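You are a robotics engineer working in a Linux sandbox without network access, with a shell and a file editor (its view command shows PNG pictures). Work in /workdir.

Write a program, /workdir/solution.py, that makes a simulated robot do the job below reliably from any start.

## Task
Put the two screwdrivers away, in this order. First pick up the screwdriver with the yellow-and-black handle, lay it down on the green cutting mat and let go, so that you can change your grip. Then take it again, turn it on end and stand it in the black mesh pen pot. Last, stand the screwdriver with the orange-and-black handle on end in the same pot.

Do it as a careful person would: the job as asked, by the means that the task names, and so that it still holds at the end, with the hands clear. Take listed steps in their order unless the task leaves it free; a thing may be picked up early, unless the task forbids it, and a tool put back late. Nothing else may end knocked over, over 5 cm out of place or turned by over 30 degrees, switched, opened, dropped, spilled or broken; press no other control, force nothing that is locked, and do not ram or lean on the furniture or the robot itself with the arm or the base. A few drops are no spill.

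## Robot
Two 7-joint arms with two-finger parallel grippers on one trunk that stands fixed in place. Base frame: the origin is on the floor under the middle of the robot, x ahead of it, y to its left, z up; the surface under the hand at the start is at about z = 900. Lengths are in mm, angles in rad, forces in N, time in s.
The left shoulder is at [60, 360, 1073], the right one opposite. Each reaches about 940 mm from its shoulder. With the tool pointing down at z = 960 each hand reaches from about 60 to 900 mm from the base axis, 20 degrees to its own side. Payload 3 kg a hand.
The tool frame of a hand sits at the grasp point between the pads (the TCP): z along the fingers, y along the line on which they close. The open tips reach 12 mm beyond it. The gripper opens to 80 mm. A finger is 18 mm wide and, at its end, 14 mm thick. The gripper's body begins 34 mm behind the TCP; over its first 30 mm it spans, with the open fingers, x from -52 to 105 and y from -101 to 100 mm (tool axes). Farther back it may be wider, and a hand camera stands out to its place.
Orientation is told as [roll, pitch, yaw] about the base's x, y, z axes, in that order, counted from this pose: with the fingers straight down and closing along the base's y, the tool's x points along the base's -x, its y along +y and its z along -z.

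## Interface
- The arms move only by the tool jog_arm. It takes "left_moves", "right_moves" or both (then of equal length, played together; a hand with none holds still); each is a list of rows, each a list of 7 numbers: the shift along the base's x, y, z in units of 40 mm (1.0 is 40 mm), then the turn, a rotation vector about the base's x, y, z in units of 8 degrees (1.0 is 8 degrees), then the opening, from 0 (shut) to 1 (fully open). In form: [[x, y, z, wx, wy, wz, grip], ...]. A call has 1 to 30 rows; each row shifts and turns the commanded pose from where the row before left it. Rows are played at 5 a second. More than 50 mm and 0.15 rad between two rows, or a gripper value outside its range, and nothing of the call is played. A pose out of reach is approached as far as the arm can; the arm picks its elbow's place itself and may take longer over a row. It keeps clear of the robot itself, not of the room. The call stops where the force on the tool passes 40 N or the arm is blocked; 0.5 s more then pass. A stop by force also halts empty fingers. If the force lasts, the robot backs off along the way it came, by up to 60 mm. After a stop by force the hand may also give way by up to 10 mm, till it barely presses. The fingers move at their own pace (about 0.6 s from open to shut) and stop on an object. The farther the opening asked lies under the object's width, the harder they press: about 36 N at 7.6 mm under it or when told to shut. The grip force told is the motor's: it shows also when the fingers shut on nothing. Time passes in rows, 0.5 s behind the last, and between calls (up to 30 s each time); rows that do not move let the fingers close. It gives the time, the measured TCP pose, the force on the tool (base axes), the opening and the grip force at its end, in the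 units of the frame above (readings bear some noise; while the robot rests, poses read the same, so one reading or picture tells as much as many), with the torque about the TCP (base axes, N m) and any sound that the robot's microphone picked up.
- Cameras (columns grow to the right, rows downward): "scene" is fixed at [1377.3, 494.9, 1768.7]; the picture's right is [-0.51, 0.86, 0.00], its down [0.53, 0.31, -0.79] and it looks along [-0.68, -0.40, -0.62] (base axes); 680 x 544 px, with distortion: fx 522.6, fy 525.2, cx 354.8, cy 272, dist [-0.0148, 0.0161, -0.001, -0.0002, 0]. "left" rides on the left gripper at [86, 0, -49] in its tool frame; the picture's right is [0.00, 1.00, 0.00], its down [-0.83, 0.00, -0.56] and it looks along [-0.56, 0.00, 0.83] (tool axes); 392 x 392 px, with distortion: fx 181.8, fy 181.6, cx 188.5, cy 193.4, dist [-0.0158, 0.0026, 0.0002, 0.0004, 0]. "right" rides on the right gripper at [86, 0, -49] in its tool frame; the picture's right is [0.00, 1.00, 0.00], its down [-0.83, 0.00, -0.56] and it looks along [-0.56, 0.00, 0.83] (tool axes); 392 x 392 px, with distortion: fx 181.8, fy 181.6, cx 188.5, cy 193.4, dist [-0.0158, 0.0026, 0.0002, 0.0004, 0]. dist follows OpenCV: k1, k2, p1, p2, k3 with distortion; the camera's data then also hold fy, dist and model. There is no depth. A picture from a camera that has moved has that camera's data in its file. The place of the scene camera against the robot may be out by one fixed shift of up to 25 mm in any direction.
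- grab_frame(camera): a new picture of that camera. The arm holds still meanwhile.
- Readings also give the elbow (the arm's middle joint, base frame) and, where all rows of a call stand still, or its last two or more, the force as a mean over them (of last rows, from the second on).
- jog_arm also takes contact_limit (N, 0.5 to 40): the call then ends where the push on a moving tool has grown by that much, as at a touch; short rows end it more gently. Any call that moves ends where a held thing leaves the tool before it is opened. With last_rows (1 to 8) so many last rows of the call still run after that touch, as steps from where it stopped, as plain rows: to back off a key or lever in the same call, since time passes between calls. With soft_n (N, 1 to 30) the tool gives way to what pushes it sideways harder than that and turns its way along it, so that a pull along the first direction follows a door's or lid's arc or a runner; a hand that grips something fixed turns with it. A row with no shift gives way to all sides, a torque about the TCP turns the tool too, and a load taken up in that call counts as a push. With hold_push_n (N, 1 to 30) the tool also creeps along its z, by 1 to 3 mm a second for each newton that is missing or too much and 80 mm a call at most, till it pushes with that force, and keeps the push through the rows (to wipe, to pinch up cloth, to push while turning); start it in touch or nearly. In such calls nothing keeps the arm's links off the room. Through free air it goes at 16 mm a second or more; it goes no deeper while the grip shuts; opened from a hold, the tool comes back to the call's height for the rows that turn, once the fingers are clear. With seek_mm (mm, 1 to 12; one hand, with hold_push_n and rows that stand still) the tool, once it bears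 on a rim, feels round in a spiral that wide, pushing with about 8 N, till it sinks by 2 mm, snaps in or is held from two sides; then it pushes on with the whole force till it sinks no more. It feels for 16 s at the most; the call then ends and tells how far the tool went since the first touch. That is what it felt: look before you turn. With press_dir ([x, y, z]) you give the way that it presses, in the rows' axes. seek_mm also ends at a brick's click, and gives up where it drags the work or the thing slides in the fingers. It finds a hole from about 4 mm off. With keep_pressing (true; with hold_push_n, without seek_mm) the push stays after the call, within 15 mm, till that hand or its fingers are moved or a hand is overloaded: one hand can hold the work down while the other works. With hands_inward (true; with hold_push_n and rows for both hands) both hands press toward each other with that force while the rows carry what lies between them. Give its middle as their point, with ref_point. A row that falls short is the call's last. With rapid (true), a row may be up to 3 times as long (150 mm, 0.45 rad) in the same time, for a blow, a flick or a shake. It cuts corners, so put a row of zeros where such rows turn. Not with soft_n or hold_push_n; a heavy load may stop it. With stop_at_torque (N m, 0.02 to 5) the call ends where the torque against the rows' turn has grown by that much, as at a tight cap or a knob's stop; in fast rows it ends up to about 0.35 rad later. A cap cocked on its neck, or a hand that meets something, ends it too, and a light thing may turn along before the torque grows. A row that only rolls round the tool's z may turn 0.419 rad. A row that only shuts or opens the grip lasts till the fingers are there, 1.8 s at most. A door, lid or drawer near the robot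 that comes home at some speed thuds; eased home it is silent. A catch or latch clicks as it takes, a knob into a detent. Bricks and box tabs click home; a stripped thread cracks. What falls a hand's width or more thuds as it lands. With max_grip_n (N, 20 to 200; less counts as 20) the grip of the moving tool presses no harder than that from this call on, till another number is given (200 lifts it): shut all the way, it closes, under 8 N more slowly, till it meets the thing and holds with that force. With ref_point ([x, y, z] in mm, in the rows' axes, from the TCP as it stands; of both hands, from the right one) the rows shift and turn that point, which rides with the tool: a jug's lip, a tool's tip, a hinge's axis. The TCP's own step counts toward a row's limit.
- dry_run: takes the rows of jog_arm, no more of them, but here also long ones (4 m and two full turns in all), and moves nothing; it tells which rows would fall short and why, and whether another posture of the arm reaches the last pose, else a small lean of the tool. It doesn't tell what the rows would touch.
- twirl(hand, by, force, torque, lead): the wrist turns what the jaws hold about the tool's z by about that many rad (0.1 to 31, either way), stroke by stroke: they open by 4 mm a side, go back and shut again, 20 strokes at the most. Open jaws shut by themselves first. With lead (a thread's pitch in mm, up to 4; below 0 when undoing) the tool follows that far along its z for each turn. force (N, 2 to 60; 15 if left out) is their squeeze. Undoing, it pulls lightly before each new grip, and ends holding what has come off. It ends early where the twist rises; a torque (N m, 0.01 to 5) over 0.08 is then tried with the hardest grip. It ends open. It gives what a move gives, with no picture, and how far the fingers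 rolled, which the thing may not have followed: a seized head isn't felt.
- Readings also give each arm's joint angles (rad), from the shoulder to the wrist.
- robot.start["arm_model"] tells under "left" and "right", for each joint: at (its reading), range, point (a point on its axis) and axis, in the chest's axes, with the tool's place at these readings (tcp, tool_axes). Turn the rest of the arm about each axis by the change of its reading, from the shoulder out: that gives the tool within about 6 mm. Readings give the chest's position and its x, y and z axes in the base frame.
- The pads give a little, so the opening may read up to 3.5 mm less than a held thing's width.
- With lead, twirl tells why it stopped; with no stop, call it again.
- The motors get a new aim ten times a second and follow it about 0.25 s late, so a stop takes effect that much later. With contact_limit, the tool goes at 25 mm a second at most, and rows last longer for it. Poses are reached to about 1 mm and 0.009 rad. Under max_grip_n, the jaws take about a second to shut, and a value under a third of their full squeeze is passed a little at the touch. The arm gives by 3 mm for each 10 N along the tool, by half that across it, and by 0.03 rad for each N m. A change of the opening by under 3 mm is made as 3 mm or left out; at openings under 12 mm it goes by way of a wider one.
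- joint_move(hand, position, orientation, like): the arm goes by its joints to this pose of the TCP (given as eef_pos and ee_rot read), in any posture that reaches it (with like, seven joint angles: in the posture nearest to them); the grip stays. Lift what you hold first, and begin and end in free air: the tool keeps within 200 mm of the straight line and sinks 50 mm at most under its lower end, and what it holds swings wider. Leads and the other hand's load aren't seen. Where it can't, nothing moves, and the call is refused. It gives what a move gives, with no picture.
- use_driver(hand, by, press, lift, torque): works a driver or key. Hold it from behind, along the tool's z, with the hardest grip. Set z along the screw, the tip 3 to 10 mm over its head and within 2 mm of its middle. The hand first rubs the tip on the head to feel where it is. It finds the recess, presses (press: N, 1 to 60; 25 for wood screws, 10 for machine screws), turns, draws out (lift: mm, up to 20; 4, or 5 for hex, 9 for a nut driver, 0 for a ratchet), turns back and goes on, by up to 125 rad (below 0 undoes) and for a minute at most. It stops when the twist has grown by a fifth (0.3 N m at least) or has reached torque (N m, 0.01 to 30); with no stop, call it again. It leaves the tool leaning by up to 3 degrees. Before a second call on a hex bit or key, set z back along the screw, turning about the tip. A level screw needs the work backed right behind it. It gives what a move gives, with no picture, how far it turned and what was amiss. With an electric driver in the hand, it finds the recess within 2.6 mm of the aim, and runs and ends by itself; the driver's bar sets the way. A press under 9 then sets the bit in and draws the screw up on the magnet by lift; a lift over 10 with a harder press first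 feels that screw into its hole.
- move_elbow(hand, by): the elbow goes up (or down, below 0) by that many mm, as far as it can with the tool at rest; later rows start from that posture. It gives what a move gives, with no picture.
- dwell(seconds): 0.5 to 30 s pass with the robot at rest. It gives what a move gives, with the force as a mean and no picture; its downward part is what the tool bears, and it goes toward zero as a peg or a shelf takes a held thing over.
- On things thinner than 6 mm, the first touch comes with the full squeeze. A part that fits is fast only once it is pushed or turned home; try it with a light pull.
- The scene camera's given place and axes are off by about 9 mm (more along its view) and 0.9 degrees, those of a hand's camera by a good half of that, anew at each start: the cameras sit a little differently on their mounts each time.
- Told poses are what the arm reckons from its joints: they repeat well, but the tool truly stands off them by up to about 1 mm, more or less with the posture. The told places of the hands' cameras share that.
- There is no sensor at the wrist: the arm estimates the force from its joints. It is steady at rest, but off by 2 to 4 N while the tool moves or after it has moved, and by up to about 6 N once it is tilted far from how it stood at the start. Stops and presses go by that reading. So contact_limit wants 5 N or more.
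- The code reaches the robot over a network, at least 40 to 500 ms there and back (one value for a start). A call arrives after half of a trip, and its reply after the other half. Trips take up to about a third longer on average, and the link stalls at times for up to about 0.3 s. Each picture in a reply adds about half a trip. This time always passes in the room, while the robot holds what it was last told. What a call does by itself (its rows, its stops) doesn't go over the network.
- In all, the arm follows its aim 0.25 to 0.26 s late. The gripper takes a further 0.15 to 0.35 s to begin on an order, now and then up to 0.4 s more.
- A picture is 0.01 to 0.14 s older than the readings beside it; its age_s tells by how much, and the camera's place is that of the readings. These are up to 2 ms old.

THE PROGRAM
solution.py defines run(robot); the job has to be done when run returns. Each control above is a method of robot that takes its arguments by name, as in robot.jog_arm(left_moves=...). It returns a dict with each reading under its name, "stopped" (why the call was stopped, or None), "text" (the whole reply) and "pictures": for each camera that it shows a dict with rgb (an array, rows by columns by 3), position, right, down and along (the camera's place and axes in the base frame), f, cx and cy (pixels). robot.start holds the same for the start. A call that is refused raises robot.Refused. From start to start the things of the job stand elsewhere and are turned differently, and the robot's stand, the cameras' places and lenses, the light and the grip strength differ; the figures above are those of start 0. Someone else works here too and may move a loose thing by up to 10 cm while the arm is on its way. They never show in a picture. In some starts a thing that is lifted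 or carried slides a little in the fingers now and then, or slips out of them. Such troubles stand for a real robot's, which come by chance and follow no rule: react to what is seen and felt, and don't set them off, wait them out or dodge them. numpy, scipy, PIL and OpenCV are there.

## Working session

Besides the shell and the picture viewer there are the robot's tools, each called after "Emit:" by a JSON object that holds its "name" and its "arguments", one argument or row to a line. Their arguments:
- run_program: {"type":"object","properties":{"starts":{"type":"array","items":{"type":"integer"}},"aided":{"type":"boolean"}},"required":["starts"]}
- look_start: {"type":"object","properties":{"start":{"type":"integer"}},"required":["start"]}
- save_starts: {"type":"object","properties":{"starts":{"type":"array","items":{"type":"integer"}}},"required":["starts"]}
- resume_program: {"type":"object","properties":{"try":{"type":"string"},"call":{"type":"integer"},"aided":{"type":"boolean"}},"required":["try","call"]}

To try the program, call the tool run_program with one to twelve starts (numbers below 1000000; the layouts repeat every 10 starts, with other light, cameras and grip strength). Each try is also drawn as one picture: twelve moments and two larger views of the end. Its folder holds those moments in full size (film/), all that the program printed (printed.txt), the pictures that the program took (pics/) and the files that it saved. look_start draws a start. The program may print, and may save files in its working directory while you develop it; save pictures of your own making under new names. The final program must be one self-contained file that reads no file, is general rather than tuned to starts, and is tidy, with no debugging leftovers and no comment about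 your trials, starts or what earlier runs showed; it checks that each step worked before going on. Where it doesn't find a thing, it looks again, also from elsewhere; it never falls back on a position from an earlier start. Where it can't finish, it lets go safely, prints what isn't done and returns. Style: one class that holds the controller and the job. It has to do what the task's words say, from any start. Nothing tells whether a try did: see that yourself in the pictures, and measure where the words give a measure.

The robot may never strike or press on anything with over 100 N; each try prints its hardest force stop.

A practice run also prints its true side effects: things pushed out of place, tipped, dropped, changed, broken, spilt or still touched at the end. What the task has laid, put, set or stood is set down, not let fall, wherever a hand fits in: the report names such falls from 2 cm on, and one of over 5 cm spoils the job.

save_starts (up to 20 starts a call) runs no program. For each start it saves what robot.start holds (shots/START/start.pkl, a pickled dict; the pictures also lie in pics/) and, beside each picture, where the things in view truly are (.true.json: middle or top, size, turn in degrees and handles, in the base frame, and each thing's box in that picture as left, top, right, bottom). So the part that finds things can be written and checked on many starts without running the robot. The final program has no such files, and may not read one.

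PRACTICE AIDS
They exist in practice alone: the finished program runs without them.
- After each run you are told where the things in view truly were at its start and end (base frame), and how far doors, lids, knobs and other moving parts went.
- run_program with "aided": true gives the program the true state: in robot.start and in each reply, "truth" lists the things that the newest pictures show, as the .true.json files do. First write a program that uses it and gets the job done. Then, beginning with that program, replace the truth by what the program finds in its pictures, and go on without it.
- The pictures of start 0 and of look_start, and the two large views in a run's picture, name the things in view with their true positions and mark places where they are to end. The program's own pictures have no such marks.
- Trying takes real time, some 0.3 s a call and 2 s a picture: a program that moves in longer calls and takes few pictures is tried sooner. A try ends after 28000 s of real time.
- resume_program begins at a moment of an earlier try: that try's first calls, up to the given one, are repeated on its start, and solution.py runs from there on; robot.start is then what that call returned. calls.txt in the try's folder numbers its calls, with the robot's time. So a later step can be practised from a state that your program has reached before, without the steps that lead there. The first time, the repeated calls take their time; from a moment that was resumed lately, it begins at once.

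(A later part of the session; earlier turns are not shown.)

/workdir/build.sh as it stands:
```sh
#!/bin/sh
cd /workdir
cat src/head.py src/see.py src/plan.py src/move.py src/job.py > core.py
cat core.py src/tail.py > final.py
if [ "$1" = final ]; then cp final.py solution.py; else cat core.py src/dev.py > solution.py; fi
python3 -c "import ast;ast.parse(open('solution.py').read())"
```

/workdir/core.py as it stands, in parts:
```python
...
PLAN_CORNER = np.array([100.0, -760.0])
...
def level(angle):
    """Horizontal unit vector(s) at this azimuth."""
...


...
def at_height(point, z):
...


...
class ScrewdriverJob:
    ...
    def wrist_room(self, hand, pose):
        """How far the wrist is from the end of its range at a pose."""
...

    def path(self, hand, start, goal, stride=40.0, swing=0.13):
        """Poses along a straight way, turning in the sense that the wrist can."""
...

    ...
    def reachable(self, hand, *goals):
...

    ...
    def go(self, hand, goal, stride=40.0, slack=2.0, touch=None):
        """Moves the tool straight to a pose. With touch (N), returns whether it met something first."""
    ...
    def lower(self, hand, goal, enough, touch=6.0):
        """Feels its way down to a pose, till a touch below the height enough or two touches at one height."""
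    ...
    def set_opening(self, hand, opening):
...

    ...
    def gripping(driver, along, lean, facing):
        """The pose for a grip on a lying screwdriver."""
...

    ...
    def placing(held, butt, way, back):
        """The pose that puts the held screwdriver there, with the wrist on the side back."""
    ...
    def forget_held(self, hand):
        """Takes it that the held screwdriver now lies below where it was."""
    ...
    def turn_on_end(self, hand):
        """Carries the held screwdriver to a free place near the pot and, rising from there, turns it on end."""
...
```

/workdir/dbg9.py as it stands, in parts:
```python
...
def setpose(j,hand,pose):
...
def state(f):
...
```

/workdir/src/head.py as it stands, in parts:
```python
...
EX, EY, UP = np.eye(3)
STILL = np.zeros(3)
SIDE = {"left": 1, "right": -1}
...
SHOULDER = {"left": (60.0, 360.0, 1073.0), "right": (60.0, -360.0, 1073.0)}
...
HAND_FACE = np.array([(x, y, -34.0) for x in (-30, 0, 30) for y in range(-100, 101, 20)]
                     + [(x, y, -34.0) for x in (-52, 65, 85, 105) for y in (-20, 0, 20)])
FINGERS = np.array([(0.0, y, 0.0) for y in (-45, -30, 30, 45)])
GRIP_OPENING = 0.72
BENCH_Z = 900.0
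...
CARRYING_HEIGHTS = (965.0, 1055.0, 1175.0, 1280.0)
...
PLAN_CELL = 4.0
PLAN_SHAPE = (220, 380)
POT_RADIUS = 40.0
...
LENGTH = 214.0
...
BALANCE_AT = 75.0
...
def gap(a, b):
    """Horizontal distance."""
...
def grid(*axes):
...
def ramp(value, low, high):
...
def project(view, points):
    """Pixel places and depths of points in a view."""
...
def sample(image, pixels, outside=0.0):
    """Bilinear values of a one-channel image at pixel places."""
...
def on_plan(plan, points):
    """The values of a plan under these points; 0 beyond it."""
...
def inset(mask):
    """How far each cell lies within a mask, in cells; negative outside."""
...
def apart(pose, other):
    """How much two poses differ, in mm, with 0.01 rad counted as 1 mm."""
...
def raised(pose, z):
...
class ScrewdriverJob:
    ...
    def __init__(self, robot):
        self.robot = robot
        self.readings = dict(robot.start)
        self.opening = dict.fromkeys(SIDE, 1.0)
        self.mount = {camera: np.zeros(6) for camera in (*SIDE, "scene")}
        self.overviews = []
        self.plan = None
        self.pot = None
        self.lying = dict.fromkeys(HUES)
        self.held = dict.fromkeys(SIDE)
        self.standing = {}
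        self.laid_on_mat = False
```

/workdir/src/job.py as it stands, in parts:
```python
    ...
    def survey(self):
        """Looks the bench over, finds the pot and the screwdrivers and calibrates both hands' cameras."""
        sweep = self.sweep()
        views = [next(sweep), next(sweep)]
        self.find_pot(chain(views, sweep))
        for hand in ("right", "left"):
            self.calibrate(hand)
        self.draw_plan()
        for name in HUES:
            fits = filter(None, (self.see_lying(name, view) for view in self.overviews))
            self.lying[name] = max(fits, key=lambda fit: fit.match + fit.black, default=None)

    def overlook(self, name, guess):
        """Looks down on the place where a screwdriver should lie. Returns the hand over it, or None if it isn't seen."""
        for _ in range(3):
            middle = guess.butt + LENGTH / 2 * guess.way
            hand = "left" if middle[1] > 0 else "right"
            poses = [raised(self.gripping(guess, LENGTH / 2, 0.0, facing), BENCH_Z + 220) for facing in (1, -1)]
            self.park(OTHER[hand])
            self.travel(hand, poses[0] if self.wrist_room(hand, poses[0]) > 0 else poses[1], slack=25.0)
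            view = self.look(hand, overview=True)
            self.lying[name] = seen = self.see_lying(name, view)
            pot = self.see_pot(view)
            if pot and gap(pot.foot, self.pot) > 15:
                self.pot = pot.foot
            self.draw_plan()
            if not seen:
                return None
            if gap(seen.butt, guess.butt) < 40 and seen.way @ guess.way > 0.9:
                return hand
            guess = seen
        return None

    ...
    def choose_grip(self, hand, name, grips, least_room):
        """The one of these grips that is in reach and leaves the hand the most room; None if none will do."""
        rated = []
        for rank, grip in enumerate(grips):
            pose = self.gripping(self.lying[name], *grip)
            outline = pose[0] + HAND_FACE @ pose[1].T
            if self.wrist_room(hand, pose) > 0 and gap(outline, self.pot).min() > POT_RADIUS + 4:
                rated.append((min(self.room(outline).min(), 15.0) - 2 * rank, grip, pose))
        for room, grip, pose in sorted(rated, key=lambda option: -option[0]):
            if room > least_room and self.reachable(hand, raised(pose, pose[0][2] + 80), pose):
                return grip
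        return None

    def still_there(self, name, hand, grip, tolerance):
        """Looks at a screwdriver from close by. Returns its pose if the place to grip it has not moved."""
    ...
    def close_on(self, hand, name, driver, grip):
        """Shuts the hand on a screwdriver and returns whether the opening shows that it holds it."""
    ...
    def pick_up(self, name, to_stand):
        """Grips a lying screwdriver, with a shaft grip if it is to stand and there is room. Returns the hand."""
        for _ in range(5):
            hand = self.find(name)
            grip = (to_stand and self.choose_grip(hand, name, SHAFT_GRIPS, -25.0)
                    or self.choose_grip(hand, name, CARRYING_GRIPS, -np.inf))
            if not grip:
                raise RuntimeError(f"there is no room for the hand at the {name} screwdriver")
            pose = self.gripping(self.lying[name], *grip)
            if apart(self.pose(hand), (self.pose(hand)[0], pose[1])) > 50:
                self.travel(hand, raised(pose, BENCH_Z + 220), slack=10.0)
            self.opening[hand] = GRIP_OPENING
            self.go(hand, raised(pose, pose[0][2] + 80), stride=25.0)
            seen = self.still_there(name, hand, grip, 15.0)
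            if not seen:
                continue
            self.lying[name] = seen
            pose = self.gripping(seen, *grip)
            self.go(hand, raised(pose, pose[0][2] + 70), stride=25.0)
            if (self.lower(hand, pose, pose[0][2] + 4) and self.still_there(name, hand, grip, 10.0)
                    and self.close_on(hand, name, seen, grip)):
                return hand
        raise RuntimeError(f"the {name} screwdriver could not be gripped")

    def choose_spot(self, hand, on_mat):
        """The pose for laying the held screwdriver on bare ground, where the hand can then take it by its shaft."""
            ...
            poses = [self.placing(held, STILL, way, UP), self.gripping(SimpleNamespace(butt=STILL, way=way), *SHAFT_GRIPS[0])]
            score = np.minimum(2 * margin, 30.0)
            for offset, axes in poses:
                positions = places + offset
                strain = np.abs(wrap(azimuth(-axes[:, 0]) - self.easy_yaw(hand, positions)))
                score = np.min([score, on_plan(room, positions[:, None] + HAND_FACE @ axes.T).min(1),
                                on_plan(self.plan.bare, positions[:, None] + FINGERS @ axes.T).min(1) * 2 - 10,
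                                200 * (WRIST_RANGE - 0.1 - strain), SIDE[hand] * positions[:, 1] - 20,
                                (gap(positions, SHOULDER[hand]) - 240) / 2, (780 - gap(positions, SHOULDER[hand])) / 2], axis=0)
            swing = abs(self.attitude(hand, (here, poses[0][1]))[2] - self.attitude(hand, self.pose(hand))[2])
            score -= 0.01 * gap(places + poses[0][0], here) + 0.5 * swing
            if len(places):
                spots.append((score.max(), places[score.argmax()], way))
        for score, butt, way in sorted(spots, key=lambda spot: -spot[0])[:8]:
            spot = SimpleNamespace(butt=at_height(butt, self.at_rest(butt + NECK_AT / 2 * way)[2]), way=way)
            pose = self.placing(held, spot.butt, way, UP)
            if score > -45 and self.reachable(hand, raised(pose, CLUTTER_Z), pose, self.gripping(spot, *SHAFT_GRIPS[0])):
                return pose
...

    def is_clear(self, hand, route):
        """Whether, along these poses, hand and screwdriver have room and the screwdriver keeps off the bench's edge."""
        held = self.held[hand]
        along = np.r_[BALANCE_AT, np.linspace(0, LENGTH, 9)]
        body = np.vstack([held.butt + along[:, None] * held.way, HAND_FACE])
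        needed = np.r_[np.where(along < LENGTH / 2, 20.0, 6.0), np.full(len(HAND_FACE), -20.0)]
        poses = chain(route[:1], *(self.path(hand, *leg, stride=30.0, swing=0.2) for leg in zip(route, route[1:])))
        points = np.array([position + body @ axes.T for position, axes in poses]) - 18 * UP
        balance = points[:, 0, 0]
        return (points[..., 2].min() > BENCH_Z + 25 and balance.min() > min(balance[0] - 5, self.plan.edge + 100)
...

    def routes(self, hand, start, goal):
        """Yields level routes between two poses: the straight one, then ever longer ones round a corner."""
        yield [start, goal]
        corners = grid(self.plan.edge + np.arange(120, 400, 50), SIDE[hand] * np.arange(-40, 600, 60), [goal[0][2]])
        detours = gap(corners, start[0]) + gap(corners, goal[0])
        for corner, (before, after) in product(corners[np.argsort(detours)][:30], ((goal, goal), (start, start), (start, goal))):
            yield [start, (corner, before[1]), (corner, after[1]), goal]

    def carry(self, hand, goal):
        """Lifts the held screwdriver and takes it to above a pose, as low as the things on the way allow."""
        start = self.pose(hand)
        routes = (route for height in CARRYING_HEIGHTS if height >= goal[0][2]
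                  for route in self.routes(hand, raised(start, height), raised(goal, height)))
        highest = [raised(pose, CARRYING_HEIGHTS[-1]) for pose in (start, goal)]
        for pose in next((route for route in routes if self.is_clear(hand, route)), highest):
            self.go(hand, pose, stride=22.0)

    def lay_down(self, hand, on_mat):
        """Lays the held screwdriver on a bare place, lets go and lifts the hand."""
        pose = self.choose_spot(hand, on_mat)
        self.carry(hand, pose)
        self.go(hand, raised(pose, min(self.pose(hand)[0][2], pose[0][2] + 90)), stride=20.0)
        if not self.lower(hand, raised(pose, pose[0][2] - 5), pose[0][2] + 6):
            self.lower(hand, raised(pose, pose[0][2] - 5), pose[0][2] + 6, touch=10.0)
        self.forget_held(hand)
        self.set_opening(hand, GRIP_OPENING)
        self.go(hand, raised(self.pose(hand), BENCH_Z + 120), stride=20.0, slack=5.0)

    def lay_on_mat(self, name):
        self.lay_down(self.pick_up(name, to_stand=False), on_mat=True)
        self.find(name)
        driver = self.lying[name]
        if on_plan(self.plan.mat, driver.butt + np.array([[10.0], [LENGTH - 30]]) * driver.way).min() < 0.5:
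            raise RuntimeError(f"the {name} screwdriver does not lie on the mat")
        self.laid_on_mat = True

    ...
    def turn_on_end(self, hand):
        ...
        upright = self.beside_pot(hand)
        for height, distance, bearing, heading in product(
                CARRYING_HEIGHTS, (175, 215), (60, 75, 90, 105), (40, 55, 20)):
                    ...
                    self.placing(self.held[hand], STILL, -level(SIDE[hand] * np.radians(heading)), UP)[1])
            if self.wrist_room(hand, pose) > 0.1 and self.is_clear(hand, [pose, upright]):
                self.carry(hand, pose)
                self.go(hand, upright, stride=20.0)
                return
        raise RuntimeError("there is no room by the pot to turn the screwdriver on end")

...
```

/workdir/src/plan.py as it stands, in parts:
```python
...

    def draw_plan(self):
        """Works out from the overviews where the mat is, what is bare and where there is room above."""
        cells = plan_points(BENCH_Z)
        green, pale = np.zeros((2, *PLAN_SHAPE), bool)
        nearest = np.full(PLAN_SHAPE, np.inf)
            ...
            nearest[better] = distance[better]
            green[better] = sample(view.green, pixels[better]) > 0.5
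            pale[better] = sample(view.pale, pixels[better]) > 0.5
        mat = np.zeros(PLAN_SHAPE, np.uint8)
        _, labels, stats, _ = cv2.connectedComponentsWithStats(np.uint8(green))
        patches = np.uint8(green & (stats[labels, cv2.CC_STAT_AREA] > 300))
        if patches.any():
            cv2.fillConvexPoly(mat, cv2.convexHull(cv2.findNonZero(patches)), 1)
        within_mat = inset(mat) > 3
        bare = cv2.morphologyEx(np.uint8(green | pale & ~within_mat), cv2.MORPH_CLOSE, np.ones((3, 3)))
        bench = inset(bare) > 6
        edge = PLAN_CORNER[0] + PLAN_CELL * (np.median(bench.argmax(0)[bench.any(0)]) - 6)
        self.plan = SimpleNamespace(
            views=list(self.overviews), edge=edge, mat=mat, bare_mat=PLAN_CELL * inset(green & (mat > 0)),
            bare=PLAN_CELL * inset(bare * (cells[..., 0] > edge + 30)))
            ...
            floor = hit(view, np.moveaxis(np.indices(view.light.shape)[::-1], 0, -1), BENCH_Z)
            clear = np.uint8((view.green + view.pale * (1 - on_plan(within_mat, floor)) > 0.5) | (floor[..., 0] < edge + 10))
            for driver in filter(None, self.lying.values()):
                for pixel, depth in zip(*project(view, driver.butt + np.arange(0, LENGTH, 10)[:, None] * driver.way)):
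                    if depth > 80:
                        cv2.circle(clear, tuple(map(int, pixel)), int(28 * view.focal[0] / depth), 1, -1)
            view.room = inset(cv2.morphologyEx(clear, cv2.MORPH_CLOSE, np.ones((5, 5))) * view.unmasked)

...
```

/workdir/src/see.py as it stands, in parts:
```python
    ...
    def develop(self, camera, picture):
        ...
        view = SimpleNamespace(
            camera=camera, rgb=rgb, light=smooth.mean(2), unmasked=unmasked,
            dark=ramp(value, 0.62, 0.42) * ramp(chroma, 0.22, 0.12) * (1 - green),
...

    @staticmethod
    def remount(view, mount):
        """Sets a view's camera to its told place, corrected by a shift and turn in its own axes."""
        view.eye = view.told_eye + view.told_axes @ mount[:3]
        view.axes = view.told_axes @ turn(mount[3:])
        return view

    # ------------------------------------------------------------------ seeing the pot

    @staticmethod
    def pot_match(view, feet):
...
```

View /workdir/view/m.png

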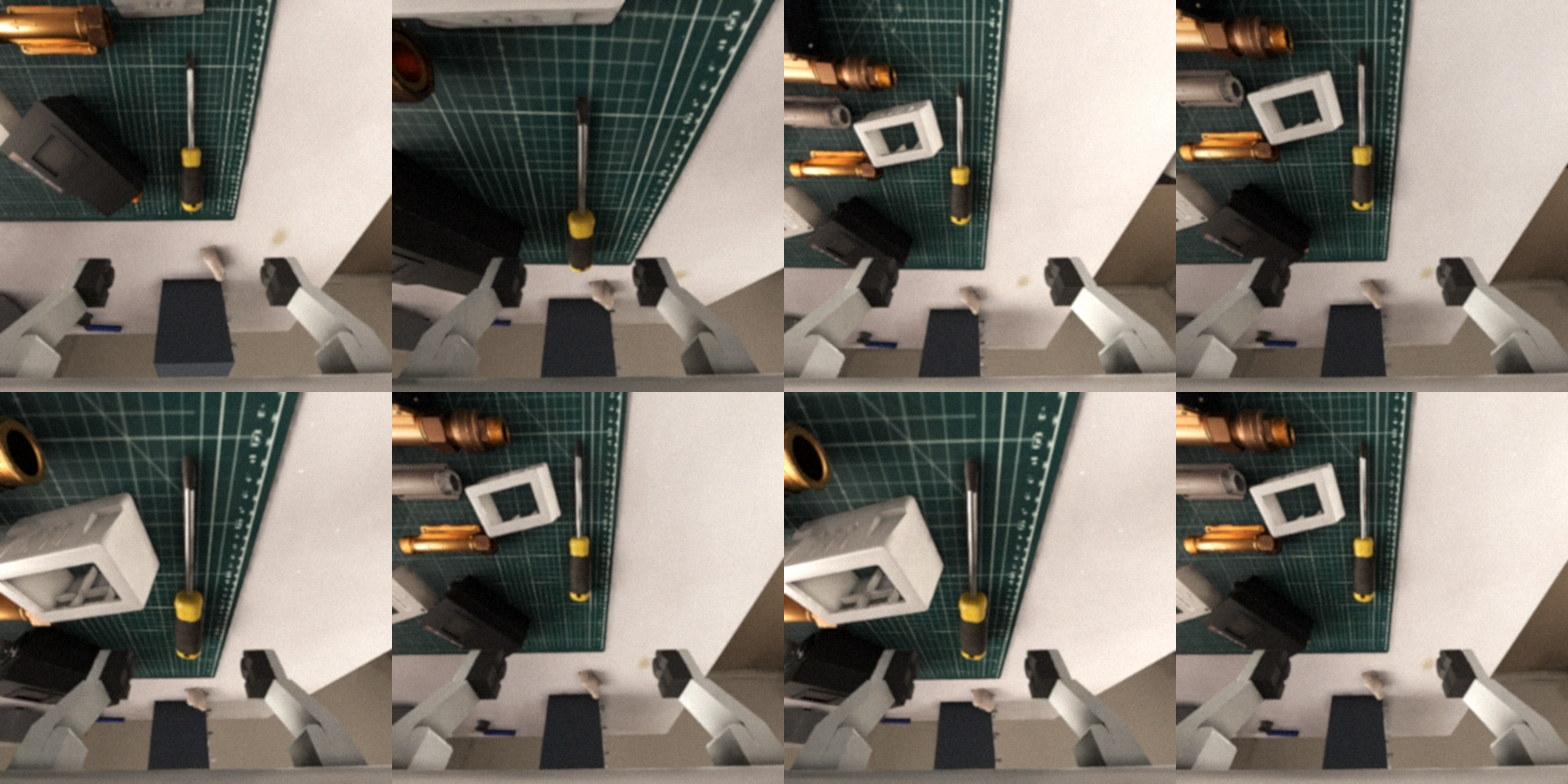

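```bash
cd /workdir && cp -r src src_bak2 && python3 - <<'E'
import re
def sub(path,old,new):
    s=open(path).read(); assert s.count(old)==1,(path,old,s.count(old)); open(path,'w').write(s.replace(old,new))
sub('src/see.py',"light=smooth.mean(2), unmasked=unmasked,","light=smooth.mean(2), unmasked=unmasked, erased=np.zeros_like(value),")
sub('src/head.py',"        self.plan = None\n","        self.plan = None\n        self.blocked = []\n")
sub('src/plan.py',"""    def draw_plan(self):
""","""    @staticmethod
    def erase(view, driver):
        \"\"\"Marks the screwdriver that is being worked on in a view, so that the plan takes its place as bare.\"\"\"
        along = np.arange(0, LENGTH + 5, 5)
        for pixel, depth, radius in zip(*project(view, driver.butt + along[:, None] * driver.way),
                                        np.where(along < LENGTH / 2, 25, 12)):
            cv2.circle(view.erased, tuple(map(int, pixel)), int(radius * view.focal[0] / max(depth, 80)), 1, -1)

    def draw_plan(self):
""")
sub('src/plan.py',"green, pale = np.zeros((2, *PLAN_SHAPE), bool)","green, pale, erased = np.zeros((3, *PLAN_SHAPE), bool)")
sub('src/plan.py',"""            green[better] = sample(view.green, pixels[better]) > 0.5
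            pale[better] = sample(view.pale, pixels[better]) > 0.5
        mat = np.zeros(PLAN_SHAPE, np.uint8)
        _, labels, stats, _ = cv2.connectedComponentsWithStats(np.uint8(green))
        patches = np.uint8(green & (stats[labels, cv2.CC_STAT_AREA] > 300))
        if patches.any():
            cv2.fillConvexPoly(mat, cv2.convexHull(cv2.findNonZero(patches)), 1)
        within_mat = inset(mat) > 3
        bare = cv2.morphologyEx(np.uint8(green | pale & ~within_mat), cv2.MORPH_CLOSE, np.ones((3, 3)))
""","""            for layer, cue in ((green, view.green), (pale, view.pale), (erased, view.erased)):
                layer[better] = sample(cue, pixels[better]) > 0.5
        _, labels, stats, _ = cv2.connectedComponentsWithStats(np.uint8(green))
        mat = np.uint8(green & (stats[labels, cv2.CC_STAT_AREA] > 300)) | (self.plan.mat if self.plan else 0)
        if mat.any():
            cv2.fillConvexPoly(mat, cv2.convexHull(cv2.findNonZero(mat)), 1)
        within_mat = inset(mat) > 3
        bare = cv2.morphologyEx(np.uint8(green | erased | pale & ~within_mat), cv2.MORPH_CLOSE, np.ones((3, 3)))
""")
sub('src/plan.py',"bare_mat=PLAN_CELL * inset(green & (mat > 0)),","bare_mat=PLAN_CELL * inset(mat * (green | erased)),")
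sub('src/plan.py',"""            clear = np.uint8((view.green + view.pale * (1 - on_plan(within_mat, floor)) > 0.5) | (floor[..., 0] < edge + 10))
            for driver in filter(None, self.lying.values()):
                for pixel, depth in zip(*project(view, driver.butt + np.arange(0, LENGTH, 10)[:, None] * driver.way)):
                    if depth > 80:
                        cv2.circle(clear, tuple(map(int, pixel)), int(28 * view.focal[0] / depth), 1, -1)
""","""            ground = view.green + view.erased + view.pale * (1 - on_plan(within_mat, floor))
            clear = np.uint8((ground > 0.5) | (floor[..., 0] < edge + 10))
""")
sub('src/job.py',"""            self.draw_plan()
            if not seen:
                return None
""","""            if not seen:
                return None
            self.erase(view, seen)
            self.draw_plan()
""")
sub('src/job.py',"""            outline = pose[0] + HAND_FACE @ pose[1].T
            if self.wrist_room(hand, pose) > 0 and gap(outline, self.pot).min() > POT_RADIUS + 4:
                rated.append((min(self.room(outline).min(), 15.0) - 2 * rank, grip, pose))
""","""            face, fingers = (pose[0] + points @ pose[1].T for points in (HAND_FACE, FINGERS))
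            if (self.wrist_room(hand, pose) > 0 and gap(face, self.pot).min() > POT_RADIUS + 4
                    and all(apart(pose, blocked) > 10 for blocked in self.blocked)):
                room = min(self.room(face).min(), 3 * self.room(fingers).min() - 40, 15.0)
                rated.append((room - 2 * rank, grip, pose))
""")
sub('src/job.py',"""            if (self.lower(hand, pose, pose[0][2] + 4) and self.still_there(name, hand, grip, 10.0)
                    and self.close_on(hand, name, seen, grip)):
                return hand
""","""            if not self.lower(hand, pose, pose[0][2] + 4):
                self.blocked.append(pose)
            elif self.still_there(name, hand, grip, 10.0) and self.close_on(hand, name, seen, grip):
                return hand
""")
sub('src/job.py',"""(780 - gap(positions, SHOULDER[hand])) / 2], axis=0)
""","""(780 - gap(positions, SHOULDER[hand])) / 2,
                                *(2 * gap(positions, blocked[0]) - 110 for blocked in self.blocked)], axis=0)
""")
s=open('src/job.py').read()
a=s.index("    def is_clear("); b=s.index("    def routes(")
s=s[:a]+'''    def route_cost(self, hand, route):
        """How long a route with the held screwdriver is, counted more where things are near.

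        It is infinite where the hand or the screwdriver has no room, or the screwdriver nears the bench's edge.
        """
        held = self.held[hand]
        along = np.r_[BALANCE_AT, np.linspace(0, LENGTH, 9)]
        body = np.vstack([held.butt + along[:, None] * held.way, STILL, HAND_FACE])
        needed = np.r_[np.where(along < LENGTH / 2, 24.0, 10.0), 24.0, np.full(len(HAND_FACE), -20.0)]
        poses = chain(route[:1], *(self.path(hand, *leg, stride=25.0, swing=0.17) for leg in zip(route, route[1:])))
        points = np.array([position + body @ axes.T for position, axes in poses]) - 18 * UP
        balance, spare = points[:, 0, 0], (self.room(points) - needed).min(1)
        if points[..., 2].min() < BENCH_Z + 25 or balance.min() < min(balance[0] - 5, self.plan.edge + 100) or spare.min() < 0:
            return np.inf
        return np.sum(1 + 6 * ramp(spare, 50.0, 0.0) ** 2)

'''+s[b:]
a=s.index("    def routes("); b=s.index("    def lay_on_mat(")
s=s[:a]+'''    def routes(self, hand, start, goal):
        """The clear level routes between two poses, straight or round a corner, best first."""
        corners = grid(self.plan.edge + np.arange(120, 400, 50), SIDE[hand] * np.arange(-40, 600, 60), [goal[0][2]])
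        corners = corners[np.argsort(gap(corners, start[0]) + gap(corners, goal[0]))][:30]
        routes = [[start, goal]] + [[start, (corner, before[1]), (corner, after[1]), goal] for corner in corners
                                    for before, after in ((goal, goal), (start, start), (start, goal))]
        costs = [self.route_cost(hand, route) for route in routes]
        return [routes[index] for index in np.argsort(costs)[:12] if np.isfinite(costs[index])]

    def carry(self, hand, goal):
        """Lifts the held screwdriver and takes it to above a pose, as low as the things on the way allow."""
        start = self.pose(hand)
        routes = (route for height in CARRYING_HEIGHTS if height >= goal[0][2]
                  for route in self.routes(hand, raised(start, height), raised(goal, height)))
        highest = [raised(pose, CARRYING_HEIGHTS[-1]) for pose in (start, goal)]
        for pose in next((route for route in routes if self.reachable(hand, *route)), highest):
            self.go(hand, pose, stride=22.0)

    def lay_down(self, hand, on_mat):
        """Lays the held screwdriver on a bare place, lets go and lifts the hand."""
        for _ in range(4):
            pose = self.choose_spot(hand, on_mat)
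            self.carry(hand, pose)
            self.go(hand, raised(pose, min(self.pose(hand)[0][2], pose[0][2] + 90)), stride=20.0)
            if any(self.lower(hand, raised(pose, pose[0][2] - 5), pose[0][2] + 6, touch) for touch in (6.0, 10.0)):
                break
            self.blocked.append(pose)
        else:
            raise RuntimeError("the screwdriver could not be laid down")
        self.forget_held(hand)
        self.set_opening(hand, GRIP_OPENING)
        self.go(hand, raised(self.pose(hand), BENCH_Z + 120), stride=20.0, slack=5.0)

'''+s[b:]
old="""            if self.wrist_room(hand, pose) > 0.1 and self.is_clear(hand, [pose, upright]):
"""
assert old in s
s=s.replace(old,"""            if (self.wrist_room(hand, pose) > 0.1 and np.isfinite(self.route_cost(hand, [pose, upright]))
                    and self.reachable(hand, pose, upright)):
""")
open('src/job.py','w').write(s)
E
./build.sh; cat dbg9.py
```

```text
from dbg5 import *
import re
class Rb:
    start={}
    def dry_run(s,**k): return {'text':'every row is in reach'}
def setpose(j,hand,pose):
    j.readings[f'{hand}_eef_pos']=pose[0]; j.readings[f'{hand}_ee_rot']=Rotation.from_matrix(pose[1]@TOOL_DOWN).as_euler('xyz')
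def state(f):
    j=ScrewdriverJob(Rb()); vars(j).update(pickle.load(open(f,'rb'))); return j
if __name__=='__main__':
  for run in sorted(glob.glob('runs/009_*')):
    f=sorted(glob.glob(run+'/state_choose_spot*'),key=lambda f:int(f.split('_')[-1][:-4]))[0]
    j=state(f); hand='left'; held=j.held[hand]; start=j.gripping(j.lying[held.name],*held.grip); setpose(j,hand,start)
    goal=j.choose_spot(hand,True); print(run,start[0].round(),goal[0].round())
    sd=held.butt+np.linspace(0,LENGTH,8)[:,None]*held.way
    for h in (965,1000):
        way=j.path(hand,raised(start,h),raised(goal,h))
        for nm,body,dz in (('driver',sd,18),('hand',HAND_FACE,18),('hand',HAND_FACE,5)):
            pts=np.array([p+body@a.T for p,a in way])-dz*UP
            print('  ',h,nm,dz,j.room(pts).min(1).round().astype(int).tolist())
```

```bash
cd /workdir && cat > dbg13.py <<'E'
from dbg9 import *
import time
def px(p): return np.int32((np.array(PLAN_SHAPE)[::-1]-1-((p[...,:2]-PLAN_CORNER)/PLAN_CELL)[...,::-1])*2)
def load(f):
    j=state(f); j.overviews=j.plan.views
    for v in j.overviews:
        if not hasattr(v,'erased'): v.erased=np.zeros_like(v.light)
    hand=[h for h in SIDE if j.held[h]][0]; held=j.held[hand]
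    j.erase(j.overviews[-1],j.lying[held.name]); j.draw_plan()
    setpose(j,hand,j.gripping(j.lying[held.name],*held.grip)); return j,hand,held
def draw(j,hand,held,poses):
    p=j.plan; im=np.dstack([p.bare_mat>0,p.mat>0,p.bare>0]).astype(np.uint8)*np.uint8(120)
    im=cv2.resize(im[::-1,::-1],None,fx=2,fy=2,interpolation=cv2.INTER_NEAREST)
    for pos,ax in poses:
        a,b,c=px(np.array([pos+ax@(held.butt+t*held.way) for t in (0,106,214)]))
        cv2.line(im,tuple(a),tuple(b),(0,255,255),2); cv2.line(im,tuple(b),tuple(c),(255,255,255),1)
    return im[100:380,(0 if hand=='left' else 300):(460 if hand=='left' else 760)]
if __name__=='__main__':
  ims=[]
  for f in sys.argv[1:]:
    j,hand,held=load(f); poses=[j.pose(hand)]; zs=[]
    def go(h,goal,**k):
        poses.extend(j.path(h,j.pose(h),goal,40,0.3)); setpose(j,h,goal); zs.append(int(goal[0][2]))
    j.go=go; t=time.process_time()
    if 'spot' in f: j.carry(hand,j.choose_spot(hand,True))
    else: j.turn_on_end(hand)
    print(f,zs,round(time.process_time()-t,1)); ims.append(draw(j,hand,held,poses))
  while len(ims)%4: ims.append(ims[0]*0)
  cv2.imwrite('view/m.png',np.vstack([np.hstack(ims[i:i+4]) for i in range(0,len(ims),4)]))
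E
python3 dbg13.py runs/011_start14/state_c* runs/011_start14/state_t* $(for s in 15 16 17 19 21; do ls runs/011_start$s/state_c* | head -1; ls runs/011_start$s/state_t* | sort -t_ -k6 -n | sed -n '1p;$p'; done) runs/010_start8/state_t*1??.pkl
```

```text
runs/011_start14/state_choose_spot_46.pkl [965, 965, 965, 965] 0.4
runs/011_start14/state_choose_spot_67.pkl [965, 965, 965, 965] 0.4
runs/011_start14/state_turn_on_end_169.pkl [965, 965, 965, 965, 1167] 0.4
runs/011_start15/state_choose_spot_35.pkl [965, 965] 0.3
runs/011_start15/state_turn_on_end_53.pkl [965, 965, 965, 965, 1167] 0.3
runs/011_start15/state_turn_on_end_92.pkl [1055, 1055, 1168] 0.5
runs/011_start16/state_choose_spot_33.pkl [965, 965] 0.3
runs/011_start16/state_turn_on_end_51.pkl [965, 965, 965, 965, 1167] 0.3
runs/011_start16/state_turn_on_end_175.pkl [965, 965, 965, 965, 1167] 0.4
runs/011_start17/state_choose_spot_35.pkl [965, 965, 965, 965] 0.3
runs/011_start17/state_turn_on_end_53.pkl [965, 965, 965, 965, 1168] 0.3
runs/011_start17/state_turn_on_end_90.pkl [1055, 1055, 1167] 0.5
runs/011_start19/state_choose_spot_34.pkl [965, 965] 0.3
runs/011_start19/state_turn_on_end_52.pkl [965, 965, 965, 965, 1168] 0.2
runs/011_start19/state_turn_on_end_87.pkl [965, 965, 965, 965, 1168] 0.2
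runs/011_start21/state_choose_spot_34.pkl [965, 965] 0.4
runs/011_start21/state_turn_on_end_52.pkl [965, 965, 965, 965, 1155] 0.2
runs/011_start21/state_turn_on_end_104.pkl [965, 965, 1167] 0.2
runs/010_start8/state_turn_on_end_114.pkl [965, 965, 965, 965, 1167] 0.4
```

View /workdir/view/m.png

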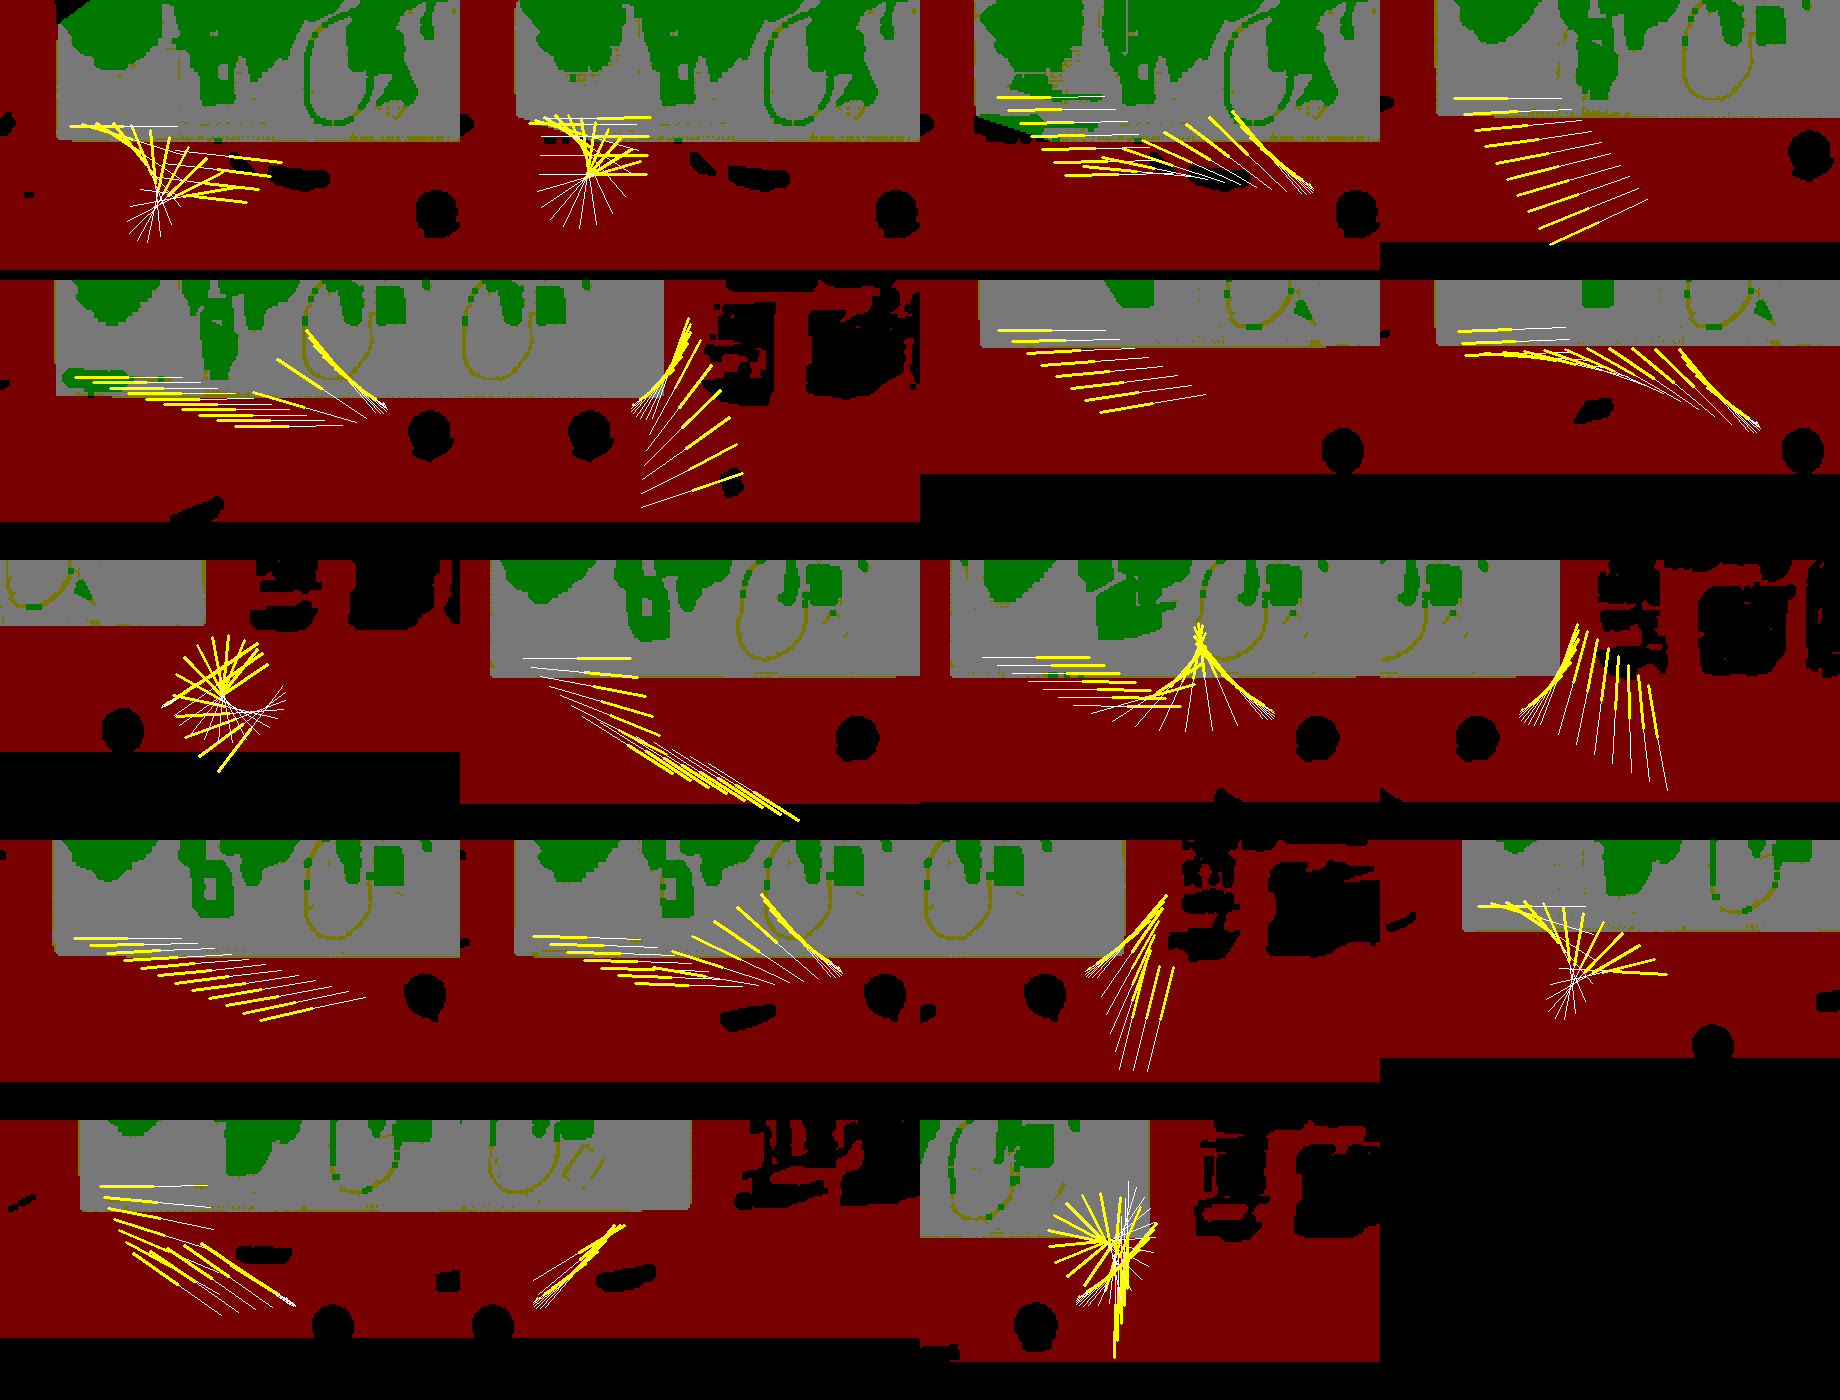

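```bash
cd /workdir && python3 - <<'E'
s=open('src/job.py').read()
old=s[s.index("        return np.sum(1 + 6 * ramp(spare"):s.index("    def carry(")]
new='''        return np.sum(1 + 6 * ramp(spare, 50.0, 0.0) ** 2 + ramp(balance - self.plan.edge, 200.0, 100.0))

    def best_routes(self, hand, routes):
        """Yields the best few of these routes that are clear and in reach."""
        costs = [self.route_cost(hand, route) for route in routes]
        for index in np.argsort(costs)[:8]:
            if np.isfinite(costs[index]) and self.reachable(hand, *routes[index]):
                yield routes[index]

    def level_route(self, hand, goal):
        """The best route from above the hand to a pose at that pose's height, straight or round a corner; or None."""
        start = raised(self.pose(hand), goal[0][2])
        corners = grid(self.plan.edge + np.arange(120, 400, 50), SIDE[hand] * np.arange(-40, 600, 60), [goal[0][2]])
        corners = corners[np.argsort(gap(corners, start[0]) + gap(corners, goal[0]))][:30]
        routes = [[start, (corner, before[1]), (corner, after[1]), goal] for corner in corners
                  for before, after in ((goal, goal), (start, start), (start, goal))]
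        return next(self.best_routes(hand, [[start, goal]] + routes), None)

'''
s=s.replace(old,new)
old=s[s.index("        start = self.pose(hand)\n        routes = (route for height"):s.index("    def lay_down(")]
new='''        routes = (self.level_route(hand, raised(goal, height)) for height in CARRYING_HEIGHTS if height >= goal[0][2])
        highest = [raised(pose, CARRYING_HEIGHTS[-1]) for pose in (self.pose(hand), goal)]
        for pose in next(filter(None, routes), highest):
            self.go(hand, pose, stride=22.0)

'''
s=s.replace(old,new)
old=s[s.index("        for height, distance, bearing, heading in product("):s.index("        raise RuntimeError(\"there is no room by the pot")]
new='''        for height in CARRYING_HEIGHTS:
            poses = [(at_height(self.pot + distance * level(SIDE[hand] * np.radians(bearing)), height),
                      self.placing(self.held[hand], STILL, -level(SIDE[hand] * np.radians(heading)), UP)[1])
                     for distance, bearing, heading in product((175, 215), (45, 60, 75, 90, 105), (20, 40, 55))]
            turns = self.best_routes(hand, [[pose, upright] for pose in poses if self.wrist_room(hand, pose) > 0.1])
            route = next(filter(None, (self.level_route(hand, pose) for pose, _ in turns)), None)
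            if route:
                for pose in [*route, upright]:
                    self.go(hand, pose, stride=20.0)
                return
'''
s=s.replace(old,new)
open('src/job.py','w').write(s)
E
./build.sh; python3 dbg13.py runs/011_start14/state_c* runs/011_start14/state_t* $(for s in 15 16 17 19 21; do ls runs/011_start$s/state_t* | sort -t_ -k6 -n | sed -n '1p;$p'; done) runs/010_start8/state_t*1??.pkl runs/010_start[023]/state_t*1??.pkl runs/011_start24/state_t*1??.pkl
```

```text
runs/011_start14/state_choose_spot_46.pkl [965, 965, 965, 965] 0.4
runs/011_start14/state_choose_spot_67.pkl [965, 965, 965, 965] 0.4
runs/011_start14/state_turn_on_end_169.pkl [965, 965, 965, 965, 1167] 0.5
runs/011_start15/state_turn_on_end_53.pkl [965, 965, 965, 965, 1167] 0.3
runs/011_start15/state_turn_on_end_92.pkl [965, 965, 965, 965, 1168] 1.2
runs/011_start16/state_turn_on_end_51.pkl [965, 965, 965, 965, 1167] 0.3
runs/011_start16/state_turn_on_end_175.pkl [965, 965, 965, 965, 1167] 0.5
runs/011_start17/state_turn_on_end_53.pkl [965, 965, 965, 965, 1168] 0.3
runs/011_start17/state_turn_on_end_90.pkl [965, 965, 965, 965, 1167] 0.3
runs/011_start19/state_turn_on_end_52.pkl [965, 965, 1168] 0.3
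runs/011_start19/state_turn_on_end_87.pkl [965, 965, 965, 965, 1168] 0.3
runs/011_start21/state_turn_on_end_52.pkl [965, 965, 965, 965, 1155] 1.2
runs/011_start21/state_turn_on_end_104.pkl [965, 965, 1167] 0.3
runs/010_start8/state_turn_on_end_114.pkl [965, 965, 965, 965, 1167] 0.5
runs/010_start0/state_turn_on_end_101.pkl [965, 965, 965, 965, 1168] 0.3
runs/010_start3/state_turn_on_end_117.pkl [965, 965, 965, 965, 1156] 0.3
runs/010_start3/state_turn_on_end_149.pkl [965, 965, 965, 965, 1168] 0.4
runs/010_start3/state_turn_on_end_180.pkl [965, 965, 965, 965, 1168] 0.4
runs/011_start24/state_turn_on_end_133.pkl [1055, 1055, 1167] 1.8
runs/011_start24/state_turn_on_end_164.pkl [965, 965, 1166] 0.3
```

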